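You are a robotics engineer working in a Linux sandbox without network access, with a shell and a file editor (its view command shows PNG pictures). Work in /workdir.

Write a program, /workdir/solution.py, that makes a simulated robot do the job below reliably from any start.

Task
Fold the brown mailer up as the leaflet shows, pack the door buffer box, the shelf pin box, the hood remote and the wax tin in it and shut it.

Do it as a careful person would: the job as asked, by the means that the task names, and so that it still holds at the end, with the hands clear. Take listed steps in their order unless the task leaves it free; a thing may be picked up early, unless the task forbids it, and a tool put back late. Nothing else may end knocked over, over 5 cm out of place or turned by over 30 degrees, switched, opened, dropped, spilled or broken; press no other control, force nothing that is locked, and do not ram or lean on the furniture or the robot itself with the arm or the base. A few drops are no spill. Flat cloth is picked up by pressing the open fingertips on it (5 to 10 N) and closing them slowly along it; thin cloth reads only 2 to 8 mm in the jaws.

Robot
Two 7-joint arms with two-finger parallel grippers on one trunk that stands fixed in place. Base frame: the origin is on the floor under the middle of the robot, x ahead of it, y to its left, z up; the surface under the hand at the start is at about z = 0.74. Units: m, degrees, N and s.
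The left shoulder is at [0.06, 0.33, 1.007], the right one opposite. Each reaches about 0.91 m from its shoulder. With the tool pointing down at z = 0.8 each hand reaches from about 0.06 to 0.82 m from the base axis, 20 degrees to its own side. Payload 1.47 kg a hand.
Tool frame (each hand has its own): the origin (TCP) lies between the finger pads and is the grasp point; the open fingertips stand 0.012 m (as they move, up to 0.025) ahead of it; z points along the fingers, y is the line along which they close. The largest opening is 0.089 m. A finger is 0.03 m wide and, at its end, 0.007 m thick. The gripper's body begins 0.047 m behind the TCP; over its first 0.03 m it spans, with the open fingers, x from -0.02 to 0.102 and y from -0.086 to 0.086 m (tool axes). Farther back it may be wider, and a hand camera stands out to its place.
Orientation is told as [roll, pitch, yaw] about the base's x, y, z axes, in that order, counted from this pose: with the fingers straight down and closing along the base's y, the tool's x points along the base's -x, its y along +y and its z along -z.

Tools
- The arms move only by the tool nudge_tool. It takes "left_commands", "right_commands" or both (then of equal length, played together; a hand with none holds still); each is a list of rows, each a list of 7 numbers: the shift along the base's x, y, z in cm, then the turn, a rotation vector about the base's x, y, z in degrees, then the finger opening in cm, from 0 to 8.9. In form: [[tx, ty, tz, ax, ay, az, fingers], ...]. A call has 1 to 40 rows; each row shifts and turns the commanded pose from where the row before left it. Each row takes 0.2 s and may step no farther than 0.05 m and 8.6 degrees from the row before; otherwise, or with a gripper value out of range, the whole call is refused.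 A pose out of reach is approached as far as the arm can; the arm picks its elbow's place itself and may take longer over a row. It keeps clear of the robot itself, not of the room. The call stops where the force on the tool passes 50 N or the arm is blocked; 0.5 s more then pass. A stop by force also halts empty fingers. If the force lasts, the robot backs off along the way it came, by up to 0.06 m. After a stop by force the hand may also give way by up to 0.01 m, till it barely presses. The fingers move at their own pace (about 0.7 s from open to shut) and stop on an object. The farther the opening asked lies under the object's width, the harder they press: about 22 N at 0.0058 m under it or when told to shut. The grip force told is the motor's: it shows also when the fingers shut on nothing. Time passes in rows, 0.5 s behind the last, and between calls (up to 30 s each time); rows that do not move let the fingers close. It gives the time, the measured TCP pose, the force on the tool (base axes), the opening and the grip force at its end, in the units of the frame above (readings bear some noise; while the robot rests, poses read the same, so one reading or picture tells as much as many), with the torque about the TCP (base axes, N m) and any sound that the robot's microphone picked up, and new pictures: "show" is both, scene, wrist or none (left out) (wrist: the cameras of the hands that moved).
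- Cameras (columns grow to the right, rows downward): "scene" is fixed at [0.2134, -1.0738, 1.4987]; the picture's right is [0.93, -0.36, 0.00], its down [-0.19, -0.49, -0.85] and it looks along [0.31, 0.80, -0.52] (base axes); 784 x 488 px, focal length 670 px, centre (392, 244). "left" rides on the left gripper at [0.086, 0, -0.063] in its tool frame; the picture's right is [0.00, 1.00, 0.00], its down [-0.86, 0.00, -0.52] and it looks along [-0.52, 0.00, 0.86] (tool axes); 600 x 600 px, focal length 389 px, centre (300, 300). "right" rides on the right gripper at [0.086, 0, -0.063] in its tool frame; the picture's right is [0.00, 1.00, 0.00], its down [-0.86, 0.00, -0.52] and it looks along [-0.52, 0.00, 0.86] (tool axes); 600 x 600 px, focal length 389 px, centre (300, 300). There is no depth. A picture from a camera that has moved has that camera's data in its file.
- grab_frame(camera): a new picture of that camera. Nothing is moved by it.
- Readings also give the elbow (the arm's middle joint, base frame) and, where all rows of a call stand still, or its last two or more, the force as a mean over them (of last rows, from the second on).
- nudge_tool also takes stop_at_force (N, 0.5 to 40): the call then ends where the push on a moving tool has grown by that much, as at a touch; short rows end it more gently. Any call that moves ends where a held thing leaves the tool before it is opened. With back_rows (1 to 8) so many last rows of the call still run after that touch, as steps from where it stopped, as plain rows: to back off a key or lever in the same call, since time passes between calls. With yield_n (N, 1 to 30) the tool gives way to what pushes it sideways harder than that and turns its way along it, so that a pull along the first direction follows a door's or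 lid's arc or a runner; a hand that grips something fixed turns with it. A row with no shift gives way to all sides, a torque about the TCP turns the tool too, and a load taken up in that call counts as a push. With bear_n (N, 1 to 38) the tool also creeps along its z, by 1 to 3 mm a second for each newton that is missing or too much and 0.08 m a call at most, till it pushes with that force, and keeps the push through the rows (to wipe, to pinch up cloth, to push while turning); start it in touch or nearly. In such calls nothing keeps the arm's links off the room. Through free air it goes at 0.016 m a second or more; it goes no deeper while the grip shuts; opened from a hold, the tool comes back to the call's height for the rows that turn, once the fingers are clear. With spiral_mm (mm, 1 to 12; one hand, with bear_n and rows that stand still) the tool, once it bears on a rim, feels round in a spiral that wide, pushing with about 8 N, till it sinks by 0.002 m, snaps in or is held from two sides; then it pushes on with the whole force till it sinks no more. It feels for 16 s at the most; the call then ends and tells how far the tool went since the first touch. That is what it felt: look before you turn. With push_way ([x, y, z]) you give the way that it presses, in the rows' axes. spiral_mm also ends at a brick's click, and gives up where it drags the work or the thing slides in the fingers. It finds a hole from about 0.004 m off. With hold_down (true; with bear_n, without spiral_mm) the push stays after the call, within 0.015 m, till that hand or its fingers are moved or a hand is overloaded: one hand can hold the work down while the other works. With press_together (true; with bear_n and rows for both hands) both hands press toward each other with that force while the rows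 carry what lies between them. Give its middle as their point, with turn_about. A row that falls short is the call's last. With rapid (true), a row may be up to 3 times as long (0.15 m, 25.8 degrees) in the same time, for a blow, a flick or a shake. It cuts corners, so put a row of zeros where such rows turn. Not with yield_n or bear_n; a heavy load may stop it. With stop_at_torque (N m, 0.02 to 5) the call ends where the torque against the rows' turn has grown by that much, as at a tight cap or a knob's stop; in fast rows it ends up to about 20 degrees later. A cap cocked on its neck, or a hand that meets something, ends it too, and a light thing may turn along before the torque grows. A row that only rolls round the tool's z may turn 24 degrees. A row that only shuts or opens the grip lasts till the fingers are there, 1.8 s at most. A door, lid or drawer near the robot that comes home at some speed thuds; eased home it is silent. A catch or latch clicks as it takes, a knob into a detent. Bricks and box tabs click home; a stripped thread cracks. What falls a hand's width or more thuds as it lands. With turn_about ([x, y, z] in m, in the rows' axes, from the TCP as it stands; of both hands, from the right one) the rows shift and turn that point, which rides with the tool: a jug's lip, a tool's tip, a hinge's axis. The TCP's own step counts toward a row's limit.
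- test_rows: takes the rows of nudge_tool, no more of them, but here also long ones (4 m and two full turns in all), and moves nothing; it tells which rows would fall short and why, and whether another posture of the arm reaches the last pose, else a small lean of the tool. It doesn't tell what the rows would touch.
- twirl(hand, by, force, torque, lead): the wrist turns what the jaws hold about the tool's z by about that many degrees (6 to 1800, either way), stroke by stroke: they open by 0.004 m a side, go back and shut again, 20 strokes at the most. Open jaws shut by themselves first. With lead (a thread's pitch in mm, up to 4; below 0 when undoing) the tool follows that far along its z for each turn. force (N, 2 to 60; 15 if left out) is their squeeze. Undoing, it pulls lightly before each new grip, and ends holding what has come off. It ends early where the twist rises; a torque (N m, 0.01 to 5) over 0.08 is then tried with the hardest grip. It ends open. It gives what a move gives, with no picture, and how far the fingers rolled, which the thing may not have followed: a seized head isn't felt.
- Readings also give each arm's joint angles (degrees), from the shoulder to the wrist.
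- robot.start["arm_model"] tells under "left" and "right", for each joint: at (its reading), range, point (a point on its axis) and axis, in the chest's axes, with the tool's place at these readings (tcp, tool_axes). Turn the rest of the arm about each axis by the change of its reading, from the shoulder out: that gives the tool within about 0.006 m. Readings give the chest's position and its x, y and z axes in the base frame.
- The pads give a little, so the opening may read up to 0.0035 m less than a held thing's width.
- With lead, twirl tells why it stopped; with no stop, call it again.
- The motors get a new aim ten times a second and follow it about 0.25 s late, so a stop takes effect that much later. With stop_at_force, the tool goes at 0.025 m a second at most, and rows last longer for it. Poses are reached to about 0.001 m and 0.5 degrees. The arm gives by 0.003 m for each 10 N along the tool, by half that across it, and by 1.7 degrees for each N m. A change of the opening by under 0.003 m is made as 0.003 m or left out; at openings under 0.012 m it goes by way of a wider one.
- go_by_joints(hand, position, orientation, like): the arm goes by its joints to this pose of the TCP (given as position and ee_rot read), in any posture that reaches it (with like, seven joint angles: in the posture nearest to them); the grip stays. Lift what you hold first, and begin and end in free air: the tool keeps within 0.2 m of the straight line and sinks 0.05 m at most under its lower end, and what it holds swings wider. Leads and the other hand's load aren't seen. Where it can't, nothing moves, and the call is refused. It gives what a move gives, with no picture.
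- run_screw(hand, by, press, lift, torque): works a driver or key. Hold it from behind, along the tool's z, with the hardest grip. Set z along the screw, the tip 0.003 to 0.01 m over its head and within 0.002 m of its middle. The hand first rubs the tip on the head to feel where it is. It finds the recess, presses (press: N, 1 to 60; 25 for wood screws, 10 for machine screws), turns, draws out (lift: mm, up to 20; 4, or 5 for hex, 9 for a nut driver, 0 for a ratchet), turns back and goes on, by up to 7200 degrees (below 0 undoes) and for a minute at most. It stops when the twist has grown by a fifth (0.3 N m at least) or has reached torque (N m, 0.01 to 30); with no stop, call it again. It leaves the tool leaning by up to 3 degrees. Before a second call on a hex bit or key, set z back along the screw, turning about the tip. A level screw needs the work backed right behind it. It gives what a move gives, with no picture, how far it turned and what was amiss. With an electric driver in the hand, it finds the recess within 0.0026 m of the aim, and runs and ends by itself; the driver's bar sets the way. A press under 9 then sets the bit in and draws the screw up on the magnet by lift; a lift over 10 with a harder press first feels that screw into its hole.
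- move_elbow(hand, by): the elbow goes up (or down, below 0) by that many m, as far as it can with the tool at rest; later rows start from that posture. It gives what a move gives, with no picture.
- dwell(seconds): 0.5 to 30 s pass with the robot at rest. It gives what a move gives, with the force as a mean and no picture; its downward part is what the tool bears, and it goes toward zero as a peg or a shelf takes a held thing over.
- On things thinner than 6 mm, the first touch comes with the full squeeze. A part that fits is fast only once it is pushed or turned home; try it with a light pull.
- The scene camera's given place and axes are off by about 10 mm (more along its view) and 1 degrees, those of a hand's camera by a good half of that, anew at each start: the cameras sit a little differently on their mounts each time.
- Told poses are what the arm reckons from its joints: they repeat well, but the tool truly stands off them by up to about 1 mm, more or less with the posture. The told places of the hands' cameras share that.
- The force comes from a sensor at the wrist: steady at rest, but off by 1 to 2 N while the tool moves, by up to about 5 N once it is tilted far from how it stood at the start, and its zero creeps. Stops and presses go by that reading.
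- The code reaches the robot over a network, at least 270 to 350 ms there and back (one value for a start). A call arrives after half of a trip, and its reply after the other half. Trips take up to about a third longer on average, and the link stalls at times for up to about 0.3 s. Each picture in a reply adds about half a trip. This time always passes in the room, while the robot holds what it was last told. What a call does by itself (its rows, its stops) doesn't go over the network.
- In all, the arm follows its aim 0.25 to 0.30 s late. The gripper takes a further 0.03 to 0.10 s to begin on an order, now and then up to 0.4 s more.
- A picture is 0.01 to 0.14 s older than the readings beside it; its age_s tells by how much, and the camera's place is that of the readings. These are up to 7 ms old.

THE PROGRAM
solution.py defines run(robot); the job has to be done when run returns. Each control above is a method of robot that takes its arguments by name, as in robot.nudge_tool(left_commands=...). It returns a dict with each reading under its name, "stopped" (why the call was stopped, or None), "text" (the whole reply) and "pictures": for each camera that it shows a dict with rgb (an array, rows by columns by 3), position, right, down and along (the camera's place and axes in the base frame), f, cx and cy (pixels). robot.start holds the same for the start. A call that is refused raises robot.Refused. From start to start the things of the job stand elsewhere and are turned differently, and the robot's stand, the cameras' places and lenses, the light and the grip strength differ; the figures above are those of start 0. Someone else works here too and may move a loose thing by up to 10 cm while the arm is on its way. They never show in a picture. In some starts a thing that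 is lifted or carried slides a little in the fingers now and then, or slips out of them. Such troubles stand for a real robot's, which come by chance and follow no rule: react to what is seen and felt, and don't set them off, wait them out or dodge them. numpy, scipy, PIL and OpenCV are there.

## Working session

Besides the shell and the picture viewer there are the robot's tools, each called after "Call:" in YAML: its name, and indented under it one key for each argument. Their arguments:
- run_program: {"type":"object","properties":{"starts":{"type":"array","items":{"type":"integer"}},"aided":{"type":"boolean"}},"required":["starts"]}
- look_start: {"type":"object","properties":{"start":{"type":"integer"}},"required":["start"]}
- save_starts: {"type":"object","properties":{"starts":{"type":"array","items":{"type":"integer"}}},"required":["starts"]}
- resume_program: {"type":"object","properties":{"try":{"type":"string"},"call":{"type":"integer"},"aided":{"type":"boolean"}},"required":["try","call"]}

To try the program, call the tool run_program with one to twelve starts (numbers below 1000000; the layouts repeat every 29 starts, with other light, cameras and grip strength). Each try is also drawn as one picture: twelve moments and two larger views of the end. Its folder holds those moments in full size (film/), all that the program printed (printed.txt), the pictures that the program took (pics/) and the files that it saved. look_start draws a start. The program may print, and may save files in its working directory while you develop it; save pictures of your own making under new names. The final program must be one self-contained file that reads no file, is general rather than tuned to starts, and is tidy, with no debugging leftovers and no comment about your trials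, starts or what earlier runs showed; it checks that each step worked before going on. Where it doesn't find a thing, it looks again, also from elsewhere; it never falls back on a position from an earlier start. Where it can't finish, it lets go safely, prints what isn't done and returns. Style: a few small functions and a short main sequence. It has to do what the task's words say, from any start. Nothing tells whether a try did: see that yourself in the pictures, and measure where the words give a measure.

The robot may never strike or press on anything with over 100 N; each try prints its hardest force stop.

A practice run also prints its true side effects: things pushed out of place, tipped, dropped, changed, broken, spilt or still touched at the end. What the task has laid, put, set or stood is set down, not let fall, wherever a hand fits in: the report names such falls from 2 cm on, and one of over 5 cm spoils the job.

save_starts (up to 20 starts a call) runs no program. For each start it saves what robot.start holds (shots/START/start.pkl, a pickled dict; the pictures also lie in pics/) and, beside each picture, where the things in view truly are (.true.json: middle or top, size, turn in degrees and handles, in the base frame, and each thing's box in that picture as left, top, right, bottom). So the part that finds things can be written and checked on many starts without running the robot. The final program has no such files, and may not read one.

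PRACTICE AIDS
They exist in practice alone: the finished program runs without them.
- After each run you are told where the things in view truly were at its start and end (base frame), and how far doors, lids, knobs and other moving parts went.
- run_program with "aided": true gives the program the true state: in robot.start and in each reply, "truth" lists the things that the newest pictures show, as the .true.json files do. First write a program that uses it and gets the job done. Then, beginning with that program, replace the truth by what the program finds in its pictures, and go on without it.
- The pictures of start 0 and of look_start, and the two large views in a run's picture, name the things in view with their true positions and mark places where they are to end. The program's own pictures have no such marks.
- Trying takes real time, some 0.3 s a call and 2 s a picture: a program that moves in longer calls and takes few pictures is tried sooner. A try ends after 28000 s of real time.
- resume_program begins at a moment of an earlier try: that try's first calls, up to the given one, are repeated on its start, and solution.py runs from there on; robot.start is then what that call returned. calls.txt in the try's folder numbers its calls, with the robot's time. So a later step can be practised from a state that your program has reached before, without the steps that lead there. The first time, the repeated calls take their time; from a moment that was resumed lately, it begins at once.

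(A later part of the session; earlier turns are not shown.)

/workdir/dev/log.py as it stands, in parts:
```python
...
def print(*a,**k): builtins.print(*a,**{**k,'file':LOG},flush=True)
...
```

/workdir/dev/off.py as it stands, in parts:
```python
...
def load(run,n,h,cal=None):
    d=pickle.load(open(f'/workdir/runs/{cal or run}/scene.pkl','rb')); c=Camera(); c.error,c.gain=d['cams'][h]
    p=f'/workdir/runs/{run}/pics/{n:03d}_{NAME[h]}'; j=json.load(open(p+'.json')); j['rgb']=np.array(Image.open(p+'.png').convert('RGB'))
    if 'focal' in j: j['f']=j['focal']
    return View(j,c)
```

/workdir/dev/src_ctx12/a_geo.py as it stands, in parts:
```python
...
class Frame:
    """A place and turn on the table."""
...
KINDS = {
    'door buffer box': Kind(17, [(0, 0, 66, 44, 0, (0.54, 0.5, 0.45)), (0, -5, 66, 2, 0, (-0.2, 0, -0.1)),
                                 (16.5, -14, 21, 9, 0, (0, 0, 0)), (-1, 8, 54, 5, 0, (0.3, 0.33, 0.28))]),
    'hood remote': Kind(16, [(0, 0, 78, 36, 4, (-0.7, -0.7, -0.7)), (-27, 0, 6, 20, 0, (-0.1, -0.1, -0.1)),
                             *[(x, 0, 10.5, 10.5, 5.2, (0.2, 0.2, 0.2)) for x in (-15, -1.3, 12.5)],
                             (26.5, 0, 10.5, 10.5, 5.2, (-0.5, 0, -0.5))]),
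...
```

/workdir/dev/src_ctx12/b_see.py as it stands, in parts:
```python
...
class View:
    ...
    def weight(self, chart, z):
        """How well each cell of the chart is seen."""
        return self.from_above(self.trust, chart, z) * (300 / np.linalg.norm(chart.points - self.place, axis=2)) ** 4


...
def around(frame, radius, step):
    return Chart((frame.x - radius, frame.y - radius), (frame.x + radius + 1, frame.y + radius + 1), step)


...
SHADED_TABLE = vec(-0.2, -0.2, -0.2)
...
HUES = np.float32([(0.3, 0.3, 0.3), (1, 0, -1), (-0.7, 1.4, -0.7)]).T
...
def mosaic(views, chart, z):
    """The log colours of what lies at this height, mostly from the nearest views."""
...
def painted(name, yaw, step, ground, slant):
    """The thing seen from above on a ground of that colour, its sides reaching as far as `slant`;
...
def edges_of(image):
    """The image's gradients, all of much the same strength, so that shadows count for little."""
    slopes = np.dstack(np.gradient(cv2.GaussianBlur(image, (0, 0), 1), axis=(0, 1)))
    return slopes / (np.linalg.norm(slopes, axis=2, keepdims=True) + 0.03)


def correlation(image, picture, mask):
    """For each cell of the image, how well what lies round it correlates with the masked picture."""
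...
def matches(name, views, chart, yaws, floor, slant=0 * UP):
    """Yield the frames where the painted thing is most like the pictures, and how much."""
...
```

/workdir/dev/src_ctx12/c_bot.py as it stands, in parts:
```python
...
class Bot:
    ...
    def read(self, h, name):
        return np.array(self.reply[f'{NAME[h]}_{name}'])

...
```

```bash
cd /workdir; cat dev/tr.sh; grep -n "fold_side" runs/094_start686/log.txt; awk '$1>=228 && $1<=300' runs/094_start686/trace.txt | sed -E 's/ q\[[^]]*\]//g; s/ (fer|ber)[RL]=[0-9-]+//g' | cut -c1-230
```

```text
#!/bin/bash
# tr.sh run from to [q]
awk -v a=$2 -v b=$3 '$1>=a && $1<=b' /workdir/runs/$1/trace.txt | if [ -z "$4" ]; then sed 's/ q\[[^]]*\]//g'; else cat; fi | sed -E 's/ t[0-9]+ / /; s/stopped in r/STOP/; s/<[a-z_]*//; s/\.[0-9]*//g' | sed -E "s/ (${5:-XX})=-?[0-9]+//g" | cut -c1-210
19:== 163 fold_side -1 t=408
29:== 279 fold_side -1 t=690
37:== 324 fold_side 1 t=822
228 t588 grip<roll_in |l [-7.4 94.5 51.] F[0.9 0.1 3.8] w22 |R [-7.4 -95.5 13.9] F[-0.4 1. 0.2] w9 T[-1.9 -0.4] 0.3 iR=111 oR=90 feR=90 toR=69 beR=90 feL=78 beL=75 f=91 b=85
229 t590 roll_in<<genexpr> |l [-7.5 94.7 51.] F[0.9 0.2 3.7] w22 |R [-7.3 -95.4 13.9] F[-1.5 -0.5 19.7] w9 T[-1.9 -0.4] 0.3 iR=111 oR=90 feR=90 toR=69 beR=90 feL=77 beL=75 f=91 b=85
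230 t592 roll_in<<genexpr> |l [-7.5 94.7 50.9] F[1.1 0.2 3.7] w22 |R [-7.4 -95.5 13.8] F[-1.4 -0.1 6.5] w9 T[-1.9 -0.4] 0.3 iR=110 oR=90 feR=90 toR=70 beR=90 feL=77 beL=75 f=91 b=85
231 t594 grip<roll_in |l [-7.5 94.6 50.9] F[1. 0.4 3.6] w22 |R [-7.2 -95.4 15.4] F[0.7 0.3 0.5] w44 T[-1.9 -0.4] 0.3 oR=88 iR=95 feR=90 toR=65 beR=89 feL=77 beL=75 f=91 b=85
232 t595 roll_in<<genexpr> |l [-7.5 94.7 50.8] F[0.9 0. 3.6] w22 |R [-8.1 -96.3 123.8] F[0.2 -0.8 0.2] w44 T[-1.8 -2.4] 0.4 feL=74 beL=73 iR=66 toR=51 f=92 feR=88 b=85
233 t597 grip<roll_in |l [-7.5 94.7 50.8] F[0.8 0.2 3.4] w22 |R [-8.2 -96. 122.9] F[0.1 -0.5 0.4] w0 T[-1.8 -2.4] 0.4 feL=74 beL=73 iR=66 toR=51 f=92 feR=88 b=85
234 t598 roll_in<<genexpr> |l [-7.4 94.7 50.8] F[1.1 0.4 3.3] w22 |R [-7.4 -95.5 79.4] F[0.1 -0.8 0.4] w0 T[-1.8 -2.4] 0.3 iR=66 feL=74 beL=73 toR=51 feR=88 beR=83 oR=51 f=92 b=85
235 t600 roll_in<<genexpr> |l [-7.5 94.8 50.8] F[1.2 0.8 3.5] w22 |R [-6.7 -95.3 67.4] F[0.3 -0.5 2.3] w0 T[-1.8 -2.4] 0.3 iR=66 feL=74 toR=52 beL=73 feR=88 oR=51 beR=83 f=92 b=85
236 t602 roll_in<<genexpr> |l [-7.9 94.7 50.6] F[0.9 0.5 3.] w22 |R [-6.6 -92.9 65.5] F[2.5 1.7 35.9] w0 T[-1.8 -2.4] 0.3 iR=77 feL=74 toR=42 beL=73 feR=88 oR=54 beR=88 f=92 b=86
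237 t603 roll_in<<genexpr> |l [-8.1 94.7 50.6] F[0.9 0. 2.7] w22 |R [-6.6 -92.9 65.4] F[1.2 2. 38.1] w0 T[-1.8 -2.4] 0.3 iR=77 feL=74 toR=42 beL=73 feR=88 oR=54 beR=88 f=92 b=87
238 t605 let_up<roll_in |l [-7.4 94.8 50.3] F[1.2 0.6 3.] w22 |R [-5. -94. 69.7] F[0. -0.6 0.2] w0 T[-1.8 -2.4] 0.3 iR=71 feL=74 beL=73 toR=46 feR=88 beR=84 oR=52 f=92 b=87
239 t607 let_up<roll_in |l [-7.4 94.8 50.4] F[1.2 0.3 3.2] w22 |R [-6.6 -92.6 125.] F[0.5 -0.8 -0.2] w0 T[-1.8 -2.4] 0.4 feL=74 beL=73 iR=66 toR=46 f=92 b=86
240 t609 catch_flap<<genexpr> |l [-7.3 94.9 50.4] F[0.9 0.5 3.5] w22 |R [-7. -125. 123.9] F[0.3 -0.8 0.1] w80 T[-1.8 -2.4] 0.3 feL=74 beL=73 iR=66 toR=46 oR=51 feR=88 f=92 b=86
241 t613 catch_flap<<genexpr> |l [-7.4 95. 50.6] F[0.9 0.7 3.6] w22 |R [-7.1 -62.7 68.2] F[0.6 -3.1 0.5] w81 T[-2.8 -2.4] -0.0 iR=66 toR=51 feL=74 oR=90 beL=73 feR=90 beR=90 f=92 b=86
242 t618 roll_in<<genexpr> |l [-7.6 94.5 50.9] F[-0. 0.5 4.5] w22 |R [-7.2 -83.7 15.] F[-0.1 0.1 0.7] w33 T[-2. 5.6] 0.3 iR=90 oR=88 toR=70 feR=90 beR=89 feL=84 beL=80 f=91 b=85
243 t620 roll_in<<genexpr> |l [-7.4 94.4 50.8] F[0.8 -0.1 4.1] w22 |R [-7. -95.4 13.9] F[-0.1 -0.5 0.3] w9 T[-2.9 -0.4] 0.6 iR=111 oR=90 feR=90 toR=70 beR=90 feL=77 beL=75 f=91 b=86
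244 t622 grip<roll_in |l [-7.6 94.5 50.8] F[0.3 0.1 4.6] w22 |R [-7.1 -95.6 13.9] F[0.6 -1.6 0.3] w9 T[-2.9 -0.4] 0.6 iR=111 oR=90 feR=90 toR=70 beR=90 feL=76 beL=75 f=91 b=86
245 t624 roll_in<<genexpr> |l [-7.6 94.6 50.8] F[0.8 0.3 3.6] w22 |R [-7.2 -95.6 13.6] F[-0. -2.4 19.4] w9 T[-2.9 -0.4] 0.3 iR=111 oR=90 feR=90 toR=70 beR=90 feL=76 beL=75 f=91 b=86
246 t625 roll_in<<genexpr> |l [-7.7 94.6 50.8] F[0.4 0.5 4.1] w22 |R [-7.1 -95.6 13.6] F[-0.8 -1.2 5.9] w9 T[-2.9 -0.4] 0.3 iR=110 oR=90 feR=90 toR=70 beR=90 feL=76 beL=75 f=91 b=86
247 t627 grip<roll_in |l [-7.7 94.6 50.8] F[0.4 0.2 4.3] w22 |R [-7.4 -95.3 15.1] F[-0.2 0.3 0.7] w44 T[-2.9 -0.4] 0.3 oR=88 iR=92 feR=90 toR=68 beR=89 feL=76 beL=74 f=91 b=86
248 t629 roll_in<<genexpr> |l [-7.4 94.5 50.8] F[0.8 0.2 3.6] w22 |R [-7.9 -96.5 124.3] F[0.3 -0.8 0.2] w44 T[-2.8 -3.4] 0.4 feL=73 beL=72 iR=66 toR=51 feR=88 f=91 b=86
249 t630 grip<roll_in |l [-7.4 94.5 50.8] F[0.9 0.3 3.7] w22 |R [-8. -96.3 123.3] F[0.2 -0.6 0.3] w0 T[-2.8 -3.4] 0.4 feL=73 beL=72 iR=66 toR=51 feR=88 f=91 b=86
250 t632 roll_in<<genexpr> |l [-7.4 94.6 50.8] F[0.8 0.3 3.8] w22 |R [-7.1 -94.7 79.5] F[0.1 -0.4 0.3] w0 T[-2.8 -3.4] 0.3 iR=66 feL=72 beL=72 toR=51 feR=88 beR=84 oR=51 f=92 b=86
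251 t633 roll_in<<genexpr> |l [-7.4 94.6 50.8] F[0.6 0. 3.8] w22 |R [-6.8 -95.4 67.3] F[-0.1 -0.2 2.1] w0 T[-2.8 -3.4] 0.3 iR=67 feL=72 beL=71 toR=52 feR=88 oR=51 beR=84 f=92 b=86
252 t635 roll_in<<genexpr> |l [-7.8 94.6 50.7] F[1.3 0.1 3.] w22 |R [-6.9 -94.2 65.6] F[-0.5 -0.5 36.4] w0 T[-2.8 -3.4] 0.3 iR=77 feL=72 toR=43 beL=71 feR=88 oR=53 beR=86 f=91 b=87
253 t636 roll_in<<genexpr> |l [-8. 94.5 50.6] F[1.1 0.2 2.9] w22 |R [-6.9 -94.1 65.5] F[-0.2 -0. 38.] w0 T[-2.8 -3.4] 0.3 iR=77 feL=72 toR=43 beL=71 feR=88 oR=53 beR=87 f=91 b=87
254 t638 let_up<roll_in |l [-7.7 94.7 50.5] F[0.9 0.1 3.4] w22 |R [-4.1 -94.3 69.8] F[0.3 -0.8 0.1] w0 T[-2.8 -3.4] 0.3 iR=71 feL=72 beL=71 toR=46 feR=88 beR=84 oR=52 f=92 b=87
255 t640 let_up<roll_in |l [-7.6 94.7 50.6] F[-0. 0.3 4.4] w22 |R [-6.9 -93.4 125.2] F[0.1 -0.7 0.2] w0 T[-2.8 -3.4] 0.4 feL=72 beL=71 iR=66 toR=46 f=92 b=87
256 t642 catch_flap<<genexpr> |l [-7.6 94.8 50.7] F[0.5 1.1 3.8] w22 |R [-8. -125.6 123.2] F[0.1 -0.8 0.3] w80 T[-2.8 -3.4] 0.6 feL=72 beL=71 iR=66 toR=46 oR=51 feR=88 f=92 b=87
257 t646 catch_flap<<genexpr> |l [-7.5 95. 50.6] F[0.9 0.9 3.8] w22 |R [-8.1 -63.6 67.3] F[0.2 -3.1 0.7] w80 T[-2.8 -2.4] 0.9 iR=66 toR=51 feL=72 oR=90 beL=71 feR=90 beR=90 f=92 b=86
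258 t650 roll_in<<genexpr> |l [-7.6 94.6 50.9] F[0.1 0.2 4.5] w22 |R [-7.7 -83.2 15.2] F[0.4 0.1 1.2] w34 T[-3. 4.6] 0.3 iR=89 oR=88 toR=70 feR=90 beR=89 feL=81 beL=78 f=91 b=87
259 t652 roll_in<<genexpr> |l [-7.2 94.4 50.9] F[0.6 0.1 3.9] w22 |R [-7.9 -94.7 13.3] F[0.5 -0.4 0.5] w9 T[-2.9 0.6] 0.3 iR=111 oR=90 feR=90 toR=70 beR=90 feL=76 beL=75 f=91 b=87
260 t653 grip<roll_in |l [-7.3 94.5 50.8] F[1. 0.2 3.8] w22 |R [-8. -94.7 13.3] F[0.1 -0.8 0.5] w9 T[-2.9 0.6] 0.3 iR=110 oR=90 feR=90 toR=70 beR=90 feL=76 beL=75 f=91 b=87
261 t655 roll_in<<genexpr> |l [-7.3 94.5 50.9] F[1.5 -0.1 3.5] w22 |R [-8.2 -94.8 12.9] F[-0.6 -0.3 16.6] w9 T[-2.9 0.6] 0.3 iR=110 oR=90 feR=90 toR=70 beR=90 feL=76 beL=75 f=91 b=87
262 t656 roll_in<<genexpr> |l [-7.3 94.5 50.9] F[1.1 0.3 3.7] w22 |R [-8.2 -94.8 12.9] F[-1.2 -1. 6.3] w9 T[-2.9 0.6] 0.3 iR=110 oR=90 feR=90 toR=70 beR=90 feL=76 beL=75 f=91 b=87
263 t658 grip<roll_in |l [-7.3 94.5 50.8] F[1. 0.2 3.7] w22 |R [-8.4 -94.3 14.4] F[0.3 0.3 0.3] w44 T[-2.9 0.6] 0.3 oR=88 iR=96 feR=90 toR=64 beR=89 feL=76 beL=75 f=91 b=87
264 t660 roll_in<<genexpr> |l [-7.5 94.5 50.7] F[1.2 -0.1 3.4] w22 |R [-8.7 -95.7 123.3] F[0.4 -0.7 0.3] w44 T[-3.8 -2.4] 0.4 feL=71 beL=71 iR=66 toR=50 feR=88 f=92 b=87
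265 t661 grip<roll_in |l [-7.4 94.5 50.7] F[1.1 0.1 3.9] w22 |R [-8.9 -95.6 122.6] F[0.2 -0.6 0.1] w0 T[-3.8 -2.4] 0.4 feL=71 beL=71 iR=66 toR=50 feR=88 f=92 b=87
266 t663 roll_in<<genexpr> |l [-7.4 94.6 50.7] F[0.9 0. 3.7] w22 |R [-7.6 -94.9 79.1] F[0.2 -0.6 0.2] w0 T[-3.8 -2.4] 0.3 iR=66 feL=71 beL=71 toR=50 feR=88 beR=84 oR=51 f=92 b=87
267 t664 roll_in<<genexpr> |l [-7.4 94.6 50.7] F[1. 0.3 3.7] w22 |R [-7.2 -95.2 66.9] F[-0.4 -0.1 1.9] w0 T[-3.8 -2.4] 0.3 iR=67 feL=71 beL=71 toR=52 feR=88 beR=84 oR=51 f=92 b=87
268 t666 roll_in<<genexpr> |l [-7.7 94.6 50.7] F[1.4 0. 2.8] w22 |R [-7.2 -94.8 65.4] F[0.3 -0.6 35.2] w0 T[-3.8 -2.4] 0.3 iR=75 feL=71 toR=44 beL=71 feR=88 oR=52 beR=85 f=92 b=87
269 t668 roll_in<<genexpr> |l [-7.8 94.7 50.6] F[1.1 -0.2 3.] w22 |R [-7.2 -94.8 65.3] F[-1.1 -2. 39.5] w0 T[-3.8 -2.4] 0.3 iR=76 feL=71 toR=44 beL=71 feR=88 oR=52 beR=86 f=92 b=87
270 t669 let_up<roll_in |l [-7.6 94.7 50.5] F[0.6 0.1 3.2] w22 |R [-5.3 -93.8 69.6] F[0.4 -0.9 0.3] w0 T[-3.8 -2.4] 0.3 iR=71 feL=71 beL=71 toR=46 feR=88 beR=84 oR=52 f=92 b=87
271 t671 let_up<roll_in |l [-7.6 94.7 50.5] F[1.1 0.5 3.2] w22 |R [-7.6 -94.5 125.1] F[0.3 -0.6 0.5] w0 T[-3.8 -2.4] 0.4 feL=71 beL=71 iR=66 toR=46 f=92 b=87
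272 t673 let_up<fold_side |l [-7.6 94.7 50.5] F[0.7 0.6 3.6] w22 |R [-7.5 -94.4 125.1] F[0.3 -0.8 0.5] w0 T[-3.8 -2.4] 0.4 feL=71 beL=71 iR=66 toR=46 f=92 b=87
273 t675 let_up<fold_side |l [-7.6 94.7 50.6] F[0.8 0.6 3.8] w22 |R [-7.1 -95. 185.8] F[0.3 -0.8 0.3] w0 T[-3.8 -2.4] 0.4 feL=71 beL=71 f=92 b=87
274 t677 let_up<fold_side |L [-6.1 94.6 52.4] F[0.8 0.9 2.7] w21 T[-3.8 -2.4] 0.4 feL=71 beL=71 f=90 b=84
275 t679 let_up<fold_side |L [-8.9 94.2 99.4] F[0.4 0.1 -0.3] w22 T[-3.8 -2.4] 0.4 feL=71 beL=71 iR=65 f=70 b=67
276 t688 travel<park |L [4.4 253.7 236.3] F[0.3 0. -0.4] w88 |R [20.8 -256.4 237.4] F[0.2 -0.9 0.2] w89 T[-3.8 -2.4] 0.4 toR=46 iR=65 beR=77 oR=51 beL=71 feL=71 b=67 f=70
277 t690 jump<both_views |R [20.4 -255.3 237.7] F[0.4 -0.8 0.6] w89 T[-3.8 -2.4] 0.4 toR=46 iR=65 beR=77 oR=51 beL=71 feL=71 b=67 f=70
280 t699 travel<park |L [-15.5 254.9 104.1] F[0.2 -0.1 -0.4] w30 |R [-14.8 -254.7 106.3] F[0.2 -0.8 0.5] w30 T[-0.1 0.2] -0.0 toR=46 iR=65 oR=51 feL=71 feR=81 beL=71 f=70 b=67
281 t702 come_down<pin_down |L [-0.5 35.5 19.9] F[0.2 0. 0.1] w30 T[-0.1 0.2] 0.2 feL=71 beL=71 f=70 b=67 toR=46 feR=81
282 t703 touch<hold |L [-0.3 34.9 11.1] F[0.3 0.1 -0.3] w30 T[-0.1 0.2] 0.2 feL=71 beL=71 f=70 b=67 toR=46 feR=81
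283 t705 touch<hold stopped in r |L [-0.1 35.4 8.9] F[0.3 0.1 0.] w30 T[-0.1 0.2] 0.2 feL=71 beL=71 f=70 b=67 toR=46 feR=81
284 t708 bear<hold |L [-0.4 35. 8.4] F[1.2 -3.3 23.4] w31 T[0.9 0.3] 0.2 feL=71 beL=71 f=70 b=67 toR=46 feR=81
285 t709 let_up<fold_side stopped in r |L [-0.3 35.6 9.] F[0.4 0.1 1.8] w30 T[-0.1 0.2] 0.2 feL=71 beL=71 f=70 b=66 toR=46 feR=81
286 t712 let_up<fold_side |L [-0.5 34.7 97.5] F[0.5 -0.1 -0.3] w30 T[-0.1 0.2] 0.2 feL=71 beL=71 f=70 b=66 toR=46 iR=65
287 t714 draw_ears<stand_walls_up |L [0.1 99.9 87.5] F[0.1 0.1 -0.3] w89 T[-0.1 0.2] 0.2 feL=71 beL=71 f=70 b=66 toR=46
288 t714 touch<draw_ears |L [-0. 99.3 72.8] F[0.2 0. -0.3] w89 T[-0.1 0.2] 0.2 feL=71 beL=71 f=70 b=66 toR=46
289 t717 touch<draw_ears stopped in r |L [0.4 99.6 66.] F[0.1 0.3 0.6] w89 T[-0.1 0.2] 0.2 feL=71 beL=71 f=70 b=66 toR=46
290 t736 draw_ears<stand_walls_up |L [-0.6 93.4 55.] F[-0.2 1. 4.1] w27 T[-0.1 0.2] 0.2 feL=77 beL=78 f=85 b=83 toR=46
292 t739 draw_ears<stand_walls_up |L [-0.5 96.8 86.6] F[0.2 0.4 -0.3] w89 T[-0.1 0.2] 0.2 feL=77 beL=77 f=70 b=66 toR=46
293 t740 touch<draw_ears |L [-0.7 96.5 72.] F[0.3 0.1 0.] w89 T[-0.1 0.2] 0.2 feL=77 beL=77 f=70 b=66 toR=46
294 t742 touch<draw_ears stopped in r |L [-0.4 96.7 66.4] F[0.6 0.2 0.6] w89 T[-0.1 0.2] 0.2 feL=77 beL=77 f=70 b=66 toR=46
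295 t764 draw_ears<stand_walls_up |L [-2.5 92.2 49.6] F[0.1 0.7 4.9] w14 T[-0.1 0.2] 0.2 feL=82 beL=81 f=91 b=87 toR=46
297 t766 stand_walls_up<fold_side |L [-3.7 92.1 50.2] F[0.3 0.5 4.2] w17 T[-0.1 0.2] 0.2 feL=82 beL=81 f=90 b=87 toR=46
299 t768 stand_walls_up<fold_side |L [-4.2 91.9 50.5] F[0.5 1.2 4.4] w20 T[-0.1 0.2] 0.2 feL=82 beL=81 f=89 b=86 toR=46
```

```bash
cd /workdir; ls runs/096_start706/pics | grep png | tr '\n' ' '; cat dev/off.py
```

```text
000_left.png 000_right.png 000_scene.png 007_left.png 008_right.png 011_left.png 012_right.png 014_left.png 016_right.png 019_left.png 020_right.png 023_right.png 025_right.png 037_right.png 039_right.png 043_left.png 046_left.png 057_left.png 060_left.png 064_left.png 066_left.png 070_left.png 071_right.png 074_left.png 075_right.png 077_left.png 079_left.png 083_left.png 084_right.png 087_left.png 088_right.png 090_left.png 092_left.png 096_left.png 097_right.png 100_left.png 101_right.png 103_left.png 105_left.png 109_left.png 110_right.png 113_left.png 114_right.png 116_left.png 118_left.png 122_left.png 123_right.png 126_left.png 127_right.png 129_left.png 131_left.png 134_left.png 135_right.png 138_left.png 139_right.png import sys,json,pickle,glob
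from PIL import Image
exec(''.join(open(f).read() for f in sorted(glob.glob('/workdir/src/*.py'))))
np.set_printoptions(precision=2,suppress=True,linewidth=200)
Frame.__repr__ = lambda s: f'F({s.x:.1f},{s.y:.1f},{s.yaw:.1f})'
def load(run,n,h,cal=None):
    d=pickle.load(open(f'/workdir/runs/{cal or run}/scene.pkl','rb')); c=Camera(); c.error,c.gain=d['cams'][h]
    p=f'/workdir/runs/{run}/pics/{n:03d}_{NAME[h]}'; j=json.load(open(p+'.json')); j['rgb']=np.array(Image.open(p+'.png').convert('RGB'))
    if 'focal' in j: j['f']=j['focal']
    return View(j,c)
```

```bash
cd /workdir; awk '($1>=196 && $1<=216) || ($1>=299 && $1<=320)' runs/094_start686/trace.txt | sed -E 's/ q\[[^]]*\]//g; s/ (fe|be)[L]=[0-9-]+//g; s/<[^ ]*//' | cut -c1-200; python3 -c "
from PIL import Image
a=[Image.open(f'/workdir/runs/096_start706/pics/{n}_left.png').convert('RGB') for n in ('064','066','079')]
o=Image.new('RGB',(1800,600)); [o.paste(x,(600*i,0)) for i,x in enumerate(a)]; o.save('/workdir/dev/v.png')"
```

```text
196 t504 draw_ears |L [-1.3 99.5 86.6] F[0.1 0.3 -0.2] w88 T[0. 2.7] -0.3 iR=20 toR=4 oR=38 feR=81 beR=76 f=70 b=66
197 t505 touch |L [-1.1 99.7 72.3] F[0.1 0.4 0.2] w88 T[0. 2.7] -0.3 iR=20 toR=4 oR=38 feR=81 beR=76 f=70 b=66
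198 t507 touch stopped in r |L [-0.3 99.7 66.6] F[-0.1 0.5 0.7] w89 T[0. 2.7] -0.3 iR=20 toR=4 oR=38 feR=81 beR=76 f=70 b=66
199 t532 draw_ears |L [-3.2 94.2 49.5] F[0.9 0.4 5.4] w14 T[0. 2.7] -0.3 iR=20 toR=4 oR=37 f=92 b=88
201 t534 stand_walls_up |L [-5. 94.1 50.1] F[1.1 0.3 3.8] w18 T[0. 2.7] -0.3 iR=20 toR=4 oR=37 f=91 b=88
203 t537 stand_walls_up |L [-7.5 95. 51.] F[0.3 1.2 3.8] w22 T[-1. 2.7] -0.0 iR=20 toR=4 oR=37 f=89 b=84
205 t538 iron_top |l [-7.5 94.9 51.] F[0.1 1.1 4.1] w22 |R [-8.5 -194.8 78.7] F[0.2 -0.4 0.2] w0 T[-1. 2.7] -0.0 iR=20 toR=4 oR=37 f=89 b=84
206 t544 iron_top |l [-7.4 94.7 51.4] F[0.7 0.9 4.] w22 |R [-7.3 -89.3 71.2] F[-1.2 -3.5 11.5] w0 T[-1. 4.7] -0.0 toR=40 iR=33 oR=90 feR=90 beR=91 f=89 b=84
207 t546 iron_top |l [-7.4 94.7 51.4] F[0.6 1. 3.9] w22 |R [-7.5 -86.3 65.5] F[3.3 -1.9 20.2] w0 T[-1. 4.7] -0.0 toR=89 iR=21 oR=90 feR=90 beR=90 f=89 b=84
208 t547 iron_top |l [-7.5 94.7 51.3] F[0.5 0.6 4.3] w22 |R [-7.2 -89.7 66.8] F[0.4 -1.1 6.2] w0 T[-1. 4.7] -0.0 toR=79 iR=21 oR=88 feR=89 beR=89 f=89 b=84
209 t549 iron_top |l [-7.5 94.6 51.2] F[0.3 1.2 4.4] w22 |R [-8.5 -102.9 60.9] F[-0.2 -0.8 1.6] w70 T[-1. 4.7] -0.0 toR=69 iR=27 oR=83 feR=89 beR=88 f=89 b=84
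210 t553 roll_in |l [-7.8 94.6 50.9] F[-0.1 0.6 3.9] w22 |R [-8.4 -84. 14.9] F[0.8 0.6 1.8] w33 T[-1. 4.7] -0.0 iR=66 oR=90 toR=93 feR=90 beR=90 f=89 b=85
211 t555 roll_in |l [-7.3 94.5 50.9] F[1.2 0.1 3.2] w22 |R [-8. -94.6 15.5] F[0.6 1. 4.2] w9 T[-0.9 0.7] 0.3 iR=110 oR=90 feR=90 toR=70 beR=90 f=91 b=85
212 t556 grip |l [-7.3 94.6 50.9] F[0.9 -0.2 3.4] w22 |R [-8. -94.6 15.5] F[0.7 1.8 4.3] w9 T[-0.9 0.7] 0.3 iR=110 oR=90 feR=90 toR=70 beR=90 f=91 b=85
213 t558 roll_in |l [-7.4 94.6 50.9] F[1.5 0. 3.] w22 |R [-8. -94.7 15.4] F[-0.6 0.6 23.6] w9 T[-0.9 0.7] 0.3 iR=110 oR=90 feR=90 toR=70 beR=90 f=91 b=85
214 t560 roll_in |l [-7.4 94.7 50.9] F[1.1 0.6 3.2] w22 |R [-8. -94.7 15.3] F[-0.8 0.6 11.9] w9 T[-0.9 0.7] 0.3 iR=110 oR=90 feR=90 toR=70 beR=90 f=91 b=85
215 t562 grip |l [-7.5 94.5 51.] F[0.8 0.3 3.7] w22 |R [-7.9 -94.7 16.7] F[0. -0.4 0.4] w44 T[-0.9 -0.3] 0.3 iR=110 oR=90 feR=90 toR=69 beR=90 f=91 b=85
216 t564 roll_in |l [-7.4 94.6 50.9] F[1. 0.4 3.6] w22 |R [-9.3 -97.1 122.9] F[0.5 -0.8 0.3] w44 T[-0.9 -0.3] 0.4 iR=64 toR=50 f=91 feR=88 b=85
299 t768 stand_walls_up |L [-4.2 91.9 50.5] F[0.5 1.2 4.4] w20 T[-0.1 0.2] 0.2 f=89 b=86 toR=46
301 t772 catch_flap |l [-4.5 92. 50.9] F[0.3 0.2 4.1] w20 |R [-8.1 -125.6 124.6] F[0.2 -1.1 0.5] w80 T[-0.1 0.2] -0.0 iR=65 toR=46 feR=85 oR=46 f=88 b=86
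302 t777 catch_flap |l [-4.4 92. 51.] F[0.6 0.4 4.5] w20 |R [-8.1 -62.4 69.] F[-0.1 -2. 0.8] w80 T[-0.1 0.2] 0.3 iR=66 toR=51 oR=88 feR=89 beR=89 f=88 b=86
303 t781 roll_in |l [-4.5 91.9 50.9] F[0.6 0.5 4.3] w20 |R [-8.3 -82.6 16.4] F[-0.1 0.3 0.3] w32 T[0.8 6.3] 0.3 iR=90 oR=88 feR=89 toR=70 beR=89 f=88 b=87
304 t784 roll_in |l [-4.5 91.8 50.7] F[0.8 0.2 4.] w20 |R [-7.8 -94.3 14.9] F[-0.2 -0.2 0.7] w9 T[-0.1 1.2] 0.3 iR=110 oR=90 feR=90 toR=70 beR=90 f=89 b=87
305 t785 grip |l [-4.5 91.9 50.6] F[1.1 0.3 3.6] w20 |R [-7.8 -94.5 14.9] F[0.3 -0.9 0.7] w9 T[-0.1 0.2] 0.3 iR=110 oR=90 feR=90 toR=70 beR=90 f=89 b=87
306 t787 roll_in |l [-4.6 92. 50.6] F[0.9 0.5 3.3] w20 |R [-7.9 -94.6 14.8] F[-1.2 -2.3 20.6] w9 T[-0.1 0.2] 0.3 iR=110 oR=90 feR=90 toR=70 beR=90 f=89 b=87
307 t788 roll_in |l [-4.6 92. 50.6] F[0.9 0.7 3.8] w20 |R [-7.9 -94.5 14.7] F[-0.7 -1.2 6.6] w9 T[-0.1 0.2] 0.3 iR=109 oR=90 feR=90 toR=71 beR=90 f=89 b=87
308 t790 grip |l [-4.5 92. 50.6] F[0.6 0.5 3.7] w20 |R [-8.1 -94.7 16.1] F[0. -0.9 0.5] w44 T[-0.1 0.2] 0.3 iR=107 oR=90 feR=90 toR=72 beR=90 f=89 b=87
309 t792 roll_in |l [-4.5 92.1 50.6] F[0.5 0.4 3.6] w20 |R [-9.3 -95.5 125.6] F[0.2 -0.9 0.6] w44 T[-0.1 0.2] 0.3 toR=72 iR=107 f=89 oR=90 b=87
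310 t793 grip |l [-4.5 92. 50.6] F[1. 0.5 3.6] w20 |R [-9.3 -95.4 124.7] F[0.2 -0.9 0.5] w0 T[-0.1 0.2] 0.3 toR=72 iR=106 f=89 oR=90 b=87
311 t795 roll_in |l [-4.5 92.1 50.6] F[0.5 0.4 3.8] w20 |R [-8.3 -95. 80.2] F[0.4 -0.8 0.7] w0 T[-0.1 0.2] 0.3 toR=73 iR=106 oR=90 feR=90 beR=90 f=89 b=87
312 t796 roll_in |l [-4.5 92.1 50.6] F[0.8 0.3 3.7] w20 |R [-7.3 -94.6 68.2] F[0.4 -0.8 0.7] w0 T[-0.1 0.2] 0.3 toR=73 iR=106 oR=90 feR=90 beR=90 f=89 b=87
313 t798 roll_in |l [-4.9 92.1 50.2] F[0.9 0.3 2.9] w20 |R [-7.5 -93.8 65.3] F[2.9 -0.1 32.7] w0 T[-0.1 0.2] 0.3 toR=92 iR=88 oR=90 feR=90 beR=90 f=89 b=88
314 t800 roll_in |l [-5. 92.1 50.2] F[0.8 0.2 2.7] w20 |R [-7.5 -93.5 65.2] F[2.3 -0.2 41.2] w0 T[-0.1 0.2] 0.3 toR=94 oR=90 iR=86 feR=90 beR=90 f=89 b=88
315 t802 let_up |l [-4.8 92.1 50.1] F[0.2 0.6 3.5] w20 |R [-5.7 -93.6 70.7] F[0.3 -0.9 0.4] w0 T[-0.1 0.2] 0.3 toR=93 iR=86 oR=90 feR=90 beR=90 f=89 b=88
316 t804 let_up |l [-4.8 92.3 50.] F[1.2 0.3 2.1] w20 |R [-6.3 -93.2 125.5] F[0.3 -0.8 0.5] w0 T[-0.1 0.2] 0.3 toR=93 f=90 oR=90 iR=86 b=88
317 t805 let_up |l [-4.8 92.3 50.] F[0.4 0.4 3.2] w20 |R [-6.3 -93.5 125.3] F[0.2 -0.8 0.4] w0 T[-0.1 0.2] 0.3 toR=93 f=90 oR=90 iR=86 b=88
318 t808 let_up |l [-4.8 92.3 50.] F[0.2 0.5 3.4] w20 |R [-6.7 -93. 186.2] F[0.7 -0.9 0.4] w0 T[-0.1 0.2] 0.2 f=90 b=88
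319 t809 let_up |L [-4.5 92.4 51.3] F[1. 0.2 1.1] w20 T[-1.1 0.2] 0.2 f=90 b=88
320 t811 let_up |L [-5.8 92.1 98.9] F[0.1 0. -0.5] w20 T[-1.1 0.2] 1.2 f=90 b=88
```

View /workdir/dev/v.png

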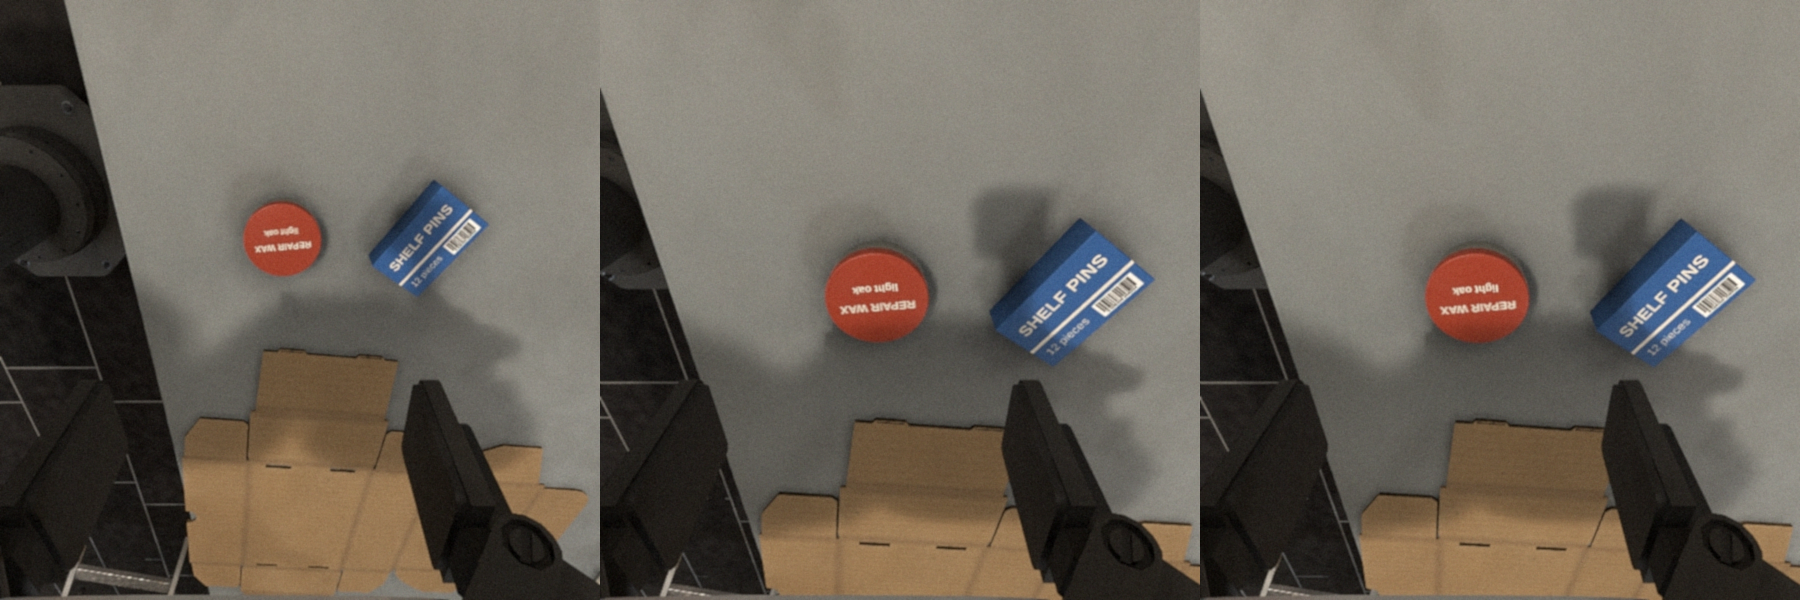

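```bash
cd /workdir; cat > dev/t1.py <<'E'
exec(open('/workdir/dev/off.py').read())
for n in (64,66,79):
    v=load('096_start706',n,1); print(n,v.camera.gain)
    name='wax tin'; chart=around(Frame(597,163,0),180,3)
    for rough,s in matches(name,[v],chart,[0],0):
        sight=v.place-rough.origin
        print('  ',rough,round(s,2),next(matches(name,[v],around(rough,64,1),[0],0,sight*(1,1,0)*18/sight[2])))
    im=mosaic([v],around(Frame(597,163,0),64,1),18); print(im[64+18,64],im[64,64+18],im[64,64-40],im[64-40,64],im[64+40,64])
E
python3 dev/t1.py
```

```text
64 [0.96 0.99 1.06]
   F(597.0,163.0,0.0) 0.78 (F(596.0,162.0,0.0), np.float32(0.6126426))
   F(534.0,-17.0,0.0) 0.4 (F(530.0,-29.0,0.0), np.float32(0.32288498))
   F(657.0,52.0,0.0) 0.39 (F(656.0,40.0,0.0), np.float32(0.32599232))
   F(600.0,58.0,0.0) 0.38 (F(599.0,46.0,0.0), np.float32(0.35528588))
[ 0.23 -0.51 -0.71] [ 0.19 -0.53 -0.78] [-0. -0.  0.] [-0.29 -0.28 -0.27] [-0.02 -0.02 -0.03]
66 [0.96 0.99 1.06]
   F(594.0,166.0,0.0) 0.75 (F(595.0,163.0,0.0), np.float32(0.55014145))
   F(600.0,67.0,0.0) 0.36 (F(598.0,47.0,0.0), np.float32(0.34054822))
   F(540.0,1.0,0.0) 0.29 (F(532.0,-27.0,0.0), np.float32(0.40054208))
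   F(711.0,208.0,0.0) 0.23 (F(722.0,203.0,0.0), np.float32(0.2360777))
[ 0.16 -0.6  -0.84] [ 0.16 -0.59 -0.79] [-0.06 -0.05 -0.05] [-0.44 -0.42 -0.43] [-0.11 -0.13 -0.13]
79 [0.96 0.99 1.06]
   F(594.0,166.0,0.0) 0.76 (F(595.0,164.0,0.0), np.float32(0.5476501))
   F(600.0,67.0,0.0) 0.35 (F(599.0,47.0,0.0), np.float32(0.34471866))
   F(540.0,1.0,0.0) 0.29 (F(532.0,-27.0,0.0), np.float32(0.39838976))
   F(711.0,208.0,0.0) 0.23 (F(722.0,203.0,0.0), np.float32(0.23399436))
[ 0.16 -0.61 -0.83] [ 0.15 -0.6  -0.8 ] [-0.05 -0.04 -0.03] [-0.45 -0.44 -0.44] [-0.11 -0.12 -0.12]
```

```bash
cd /workdir; ls -t dev | head -40 | tr '\n' ' '; nproc; grep -h "not seen" runs/0{81,84,90,94,96}_*/log.txt | awk '{print $3,$4}' | sort | uniq -c; python3 - <<'E'
import pickle
T=pickle.load(open('/workdir/runs/096_start706/truths.pkl','rb'))
print(list(T)[:30]); k=list(T)[10]; print(T[k][0],T[k][2],[t for t in T[k][1] if 'mailer' not in t['name']][:2])
E
cat runs/096_start706/pics/066_left.json; cat runs/096_start706/calls.txt | sed -n 15,30p
```

```text
t1.py v.png final_v1.py src_ctx12 sum.py x.py raise.py log.py roll.py ed.py e.py lg.sh items_data.py off.py tr.sh tv.py tv4.py t.py mk2.sh tv2.py tv3.py lid.py clear.py pack.py items.py lib.py steps.py hand.py kin.py o2.py e3.py e2.py v2.png ortho.py mont.py e1.py mk.sh geo.py leaf.png all_left.png 2
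      1 door buffer
    109 hood remote
      9 shelf pin
     20 wax tin
[6, 7, 9, 10, 12, 13, 15, 16, 18, 20, 29, 31, 34, 36, 45, 47, 50, 52, 55, 56, 58, 59, 61, 63, 66, 67, 69, 70, 72, 74]
right [np.float64(0.785), np.float64(-0.4511), np.float64(0.9712)] [{'name': 'door buffer box', 'centre': [0.705, -0.425, 0.748], 'size': [0.066, 0.044, 0.017], 'yaw': 162.0, 'tilt': 0, 'foot_top_z': [0.74, 0.757]}, {'name': 'shelf pin box', 'centre': [0.7, 0.092, 0.749], 'size': [0.062, 0.04, 0.018], 'yaw': 55.0, 'tilt': 0, 'foot_top_z': [0.74, 0.758]}]
{"position": [0.5948, 0.2492, 0.9011], "right": [1.0, 0.0048, 0.0032], "down": [0.0025, -0.8546, 0.5192], "along": [0.0053, -0.5192, -0.8546], "f": 389.2, "cx": 300.0, "cy": 300.0, "age_s": 0.04}15 46.2 s grab_frame
16 46.8 s grab_frame
17 64.9 s nudge_tool
18 65.3 s grab_frame
19 68.3 s nudge_tool
20 68.7 s grab_frame
21 71.8 s nudge_tool
22 74.1 s nudge_tool
23 76.1 s nudge_tool
24 78.0 s nudge_tool
25 80.0 s nudge_tool
26 81.6 s nudge_tool
27 82.9 s nudge_tool
28 84.7 s nudge_tool
29 85.0 s grab_frame
30 88.5 s nudge_tool
```

```bash
cd /workdir; cat > dev/t2.py <<'E'
exec(open('/workdir/dev/off.py').read())
import os
data=[]
for d in sorted(glob.glob('/workdir/runs/08[14]_start*')+glob.glob('/workdir/runs/09[046]_start*')):
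    run=os.path.basename(d); T=pickle.load(open(d+'/truths.pkl','rb'))
    pics=[(int(os.path.basename(f)[:3]),os.path.basename(f)[4:-5],np.array(json.load(open(f))['position'])) for f in sorted(glob.glob(d+'/pics/*_[lr]*t.json'))][2:]
    if len(pics)!=len(T): print(run,len(pics),len(T)); continue
    for (n,cam,pos),(k,(c,tr,p)) in zip(pics,T.items()):
        if c!=cam or np.linalg.norm(pos-p)>.002: print('mismatch',run,n); break
        for t in tr:
            if t['name'] in KINDS and not t['tilt'] and pos[2]<1.0 and np.linalg.norm((pos-t['centre'])[:2])<.105:
                data.append((run,n,1 if cam=='left' else -1,t['name'],np.array(t['centre'])*1000,t['yaw'],pos[2]*1000))
pickle.dump(data,open('/workdir/dev/hover.pkl','wb')); print(len(data))
from collections import Counter; print(Counter((x[3],x[4][2]>750.5) for x in data))
E
python3 dev/t2.py
```

```text
1406
Counter({('wax tin', np.False_): 318, ('door buffer box', np.False_): 306, ('hood remote', np.False_): 257, ('shelf pin box', np.False_): 249, ('hood remote', np.True_): 96, ('door buffer box', np.True_): 95, ('wax tin', np.True_): 49, ('shelf pin box', np.True_): 36})
```

```bash
cd /workdir; cat > dev/t3.py <<'E'
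exec(open('/workdir/dev/off.py').read())
data=pickle.load(open('/workdir/dev/hover.pkl','rb')); out=[]
for run,n,h,name,c,yaw,z in data:
    if c[2]>750.5: continue
    v=load(run,n,h); F=Frame(c[0],c[1],0); H=KINDS[name].height; ch=around(F,64,1)
    if v.weight(around(F,36,12),H).min()<=0: continue
    sight=v.place-F.origin
    out.append((run,n,name,yaw+90*(name in('hood remote','shelf pin box')),z,np.float16(mosaic([v],ch,H)),sight*(1,1,0)*H/sight[2]))
pickle.dump(out,open('/workdir/dev/hover_img.pkl','wb')); print(len(out))
E
time python3 dev/t3.py
cat > dev/t4.py <<'E'
exec(open('/workdir/dev/off.py').read())
D=pickle.load(open('/workdir/dev/hover_img.pkl','rb'))
def score(name,im,yaw,slant,inner):
    image=np.float32(im)@HUES; edges=edges_of(image); best=(-1,)
    for y in ([0] if name=='wax tin' else (yaw,yaw+180)):
        pic,o=painted(name,y,1,SHADED_TABLE,slant)
        a=correlation(image,pic,o<6); b=correlation(edges,edges_of(pic),(o<3)&(o>-inner)); s=.4*a+.6*b
        k=np.unravel_index(s[54:75,54:75].argmax(),(21,21)); k=(k[0]+54,k[1]+54)
        best=max(best,(s[k],a[k],b[k],np.hypot(k[0]-64,k[1]-64)))
    return best
for name in KINDS:
  for inner in (99,7):
    R=[(*score(name,im,yaw,sl,inner),run,n,z) for run,n,nm,yaw,z,im,sl in D if nm==name]
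    S=np.array([r[:4] for r in R]); print(name,inner,len(R),np.percentile(S[:,0],[0,1,5,25,50,90]),'col',np.percentile(S[:,1],[0,5,50]),'edge',np.percentile(S[:,2],[0,5,50]),'off',np.percentile(S[:,3],[50,95,100]))
    if inner==99: print('   ',[(round(float(r[0]),2),r[4][-3:],r[5],int(r[6])) for r in sorted(R)[:8]])
E
time python3 dev/t4.py
```

```text
989
door buffer box 99 255 [0.7  0.72 0.73 0.76 0.8  0.84] col [0.75 0.79 0.85] edge [0.64 0.69 0.76] off [1.41 3.   3.61]
    [(0.7, '616', 322, 900), (0.72, '672', 21, 899), (0.72, '682', 35, 900), (0.72, '672', 342, 899), (0.72, '612', 367, 901), (0.73, '613', 476, 900), (0.73, '672', 35, 899), (0.73, '678', 398, 900)]
door buffer box 7 255 [0.66 0.67 0.68 0.72 0.78 0.83] col [0.75 0.79 0.85] edge [0.57 0.6  0.73] off [1.   2.24 4.47]
hood remote 99 227 [0.55 0.62 0.65 0.71 0.73 0.77] col [0.47 0.6  0.71] edge [0.6  0.67 0.75] off [1.41 3.16 4.12]
    [(0.55, '674', 35, 901), (0.59, '674', 86, 902), (0.62, '603', 365, 901), (0.62, '603', 408, 901), (0.62, '603', 379, 900), (0.63, '603', 394, 901), (0.63, '616', 36, 901), (0.63, '616', 322, 900)]
hood remote 7 227 [0.51 0.53 0.57 0.65 0.68 0.73] col [0.45 0.58 0.7 ] edge [0.48 0.56 0.68] off [2.   4.12 4.47]
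shelf pin box 99 238 [0.72 0.73 0.75 0.79 0.81 0.84] col [0.72 0.76 0.83] edge [0.71 0.74 0.79] off [1.   3.   3.16]
    [(0.72, '613', 21, 898), (0.72, '613', 35, 898), (0.73, '613', 499, 898), (0.74, '642', 44, 899), (0.74, '642', 21, 898), (0.74, '652', 178, 897), (0.75, '669', 491, 898), (0.75, '706', 46, 899)]
shelf pin box 7 238 [0.71 0.72 0.75 0.79 0.82 0.87] col [0.72 0.76 0.83] edge [0.7  0.74 0.81] off [1.   3.   3.16]
wax tin 99 269 [0.54 0.54 0.56 0.59 0.62 0.65] col [0.65 0.68 0.74] edge [0.45 0.47 0.53] off [1.   2.24 4.12]
    [(0.54, '706', 105, 899), (0.54, '706', 131, 899), (0.54, '706', 92, 899), (0.54, '706', 118, 899), (0.54, '706', 79, 900), (0.54, '706', 66, 901), (0.54, '602', 381, 901), (0.56, '613', 557, 899)]
wax tin 7 269 [0.62 0.63 0.65 0.67 0.7  0.74] col [0.65 0.68 0.73] edge [0.6  0.62 0.68] off [1.   2.24 4.12]
real	0m44.410s
user	0m41.642s
sys	0m2.090s

real	2m41.963s
user	2m40.501s
sys	0m0.092s
```

```bash
cd /workdir; cat > dev/t5.py <<'E'
exec(open('/workdir/dev/off.py').read())
D=pickle.load(open('/workdir/dev/hover_img.pkl','rb'))
def score(im,slant,i1,i2,true):
    image=np.float32(im)@HUES; edges=edges_of(image)
    pic,o=painted('wax tin',0,1,SHADED_TABLE,slant)
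    a=correlation(image,pic,(o<6)&(o>-i1)); b=correlation(edges,edges_of(pic),(o<3)&(o>-i2)); s=.4*a+.6*b
    k=np.unravel_index(s.argmax(),s.shape)
    return s[k],a[k],b[k],np.hypot(k[0]-64,k[1]-64)
for i1,i2 in ((99,99),(99,6),(6,6),(4,4)):
    S=np.array([score(im,sl,i1,i2,1) for run,n,nm,yaw,z,im,sl in D[::2] if nm=='wax tin'])
    Fa=np.array([score(im,sl,i1,i2,0) for run,n,nm,yaw,z,im,sl in D[::5] if nm!='wax tin']); 
    print(i1,i2,np.percentile(S[:,0],[0,5,50,90]),'col',np.percentile(S[:,1],[0,5,50]),'off',np.percentile(S[:,3],[50,95,100]),'false',np.percentile(Fa[:,0],[50,90,97,100]))
ims=[np.float32(im) for run,n,nm,yaw,z,im,sl in D if nm=='hood remote' and (run[-3:],n) in (('674',35),('674',86),('603',365),('616',36))]
ims+=[np.float32(im) for run,n,nm,yaw,z,im,sl in D if nm=='hood remote'][::60]
Image.fromarray(np.uint8(np.clip(np.exp(np.hstack(ims))*130,0,255))).resize((129*2*len(ims),258)).save('/workdir/dev/v.png')
E
time python3 dev/t5.py
```

```text
99 99 [0.54 0.56 0.61 0.65] col [0.66 0.69 0.73] off [1.   2.24 4.12] false [0.18 0.28 0.3  0.36]
99 6 [0.65 0.67 0.71 0.75] col [0.66 0.68 0.73] off [1.41 2.24 4.12] false [0.2  0.3  0.33 0.38]
6 6 [0.63 0.65 0.71 0.76] col [0.62 0.63 0.72] off [1.41 2.24 4.12] false [0.21 0.28 0.3  0.38]
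4 4 [0.66 0.69 0.74 0.78] col [0.56 0.59 0.68] off [1.   2.24 4.12] false [0.2  0.27 0.29 0.38]
real	0m49.544s
user	0m49.107s
sys	0m0.188s
```

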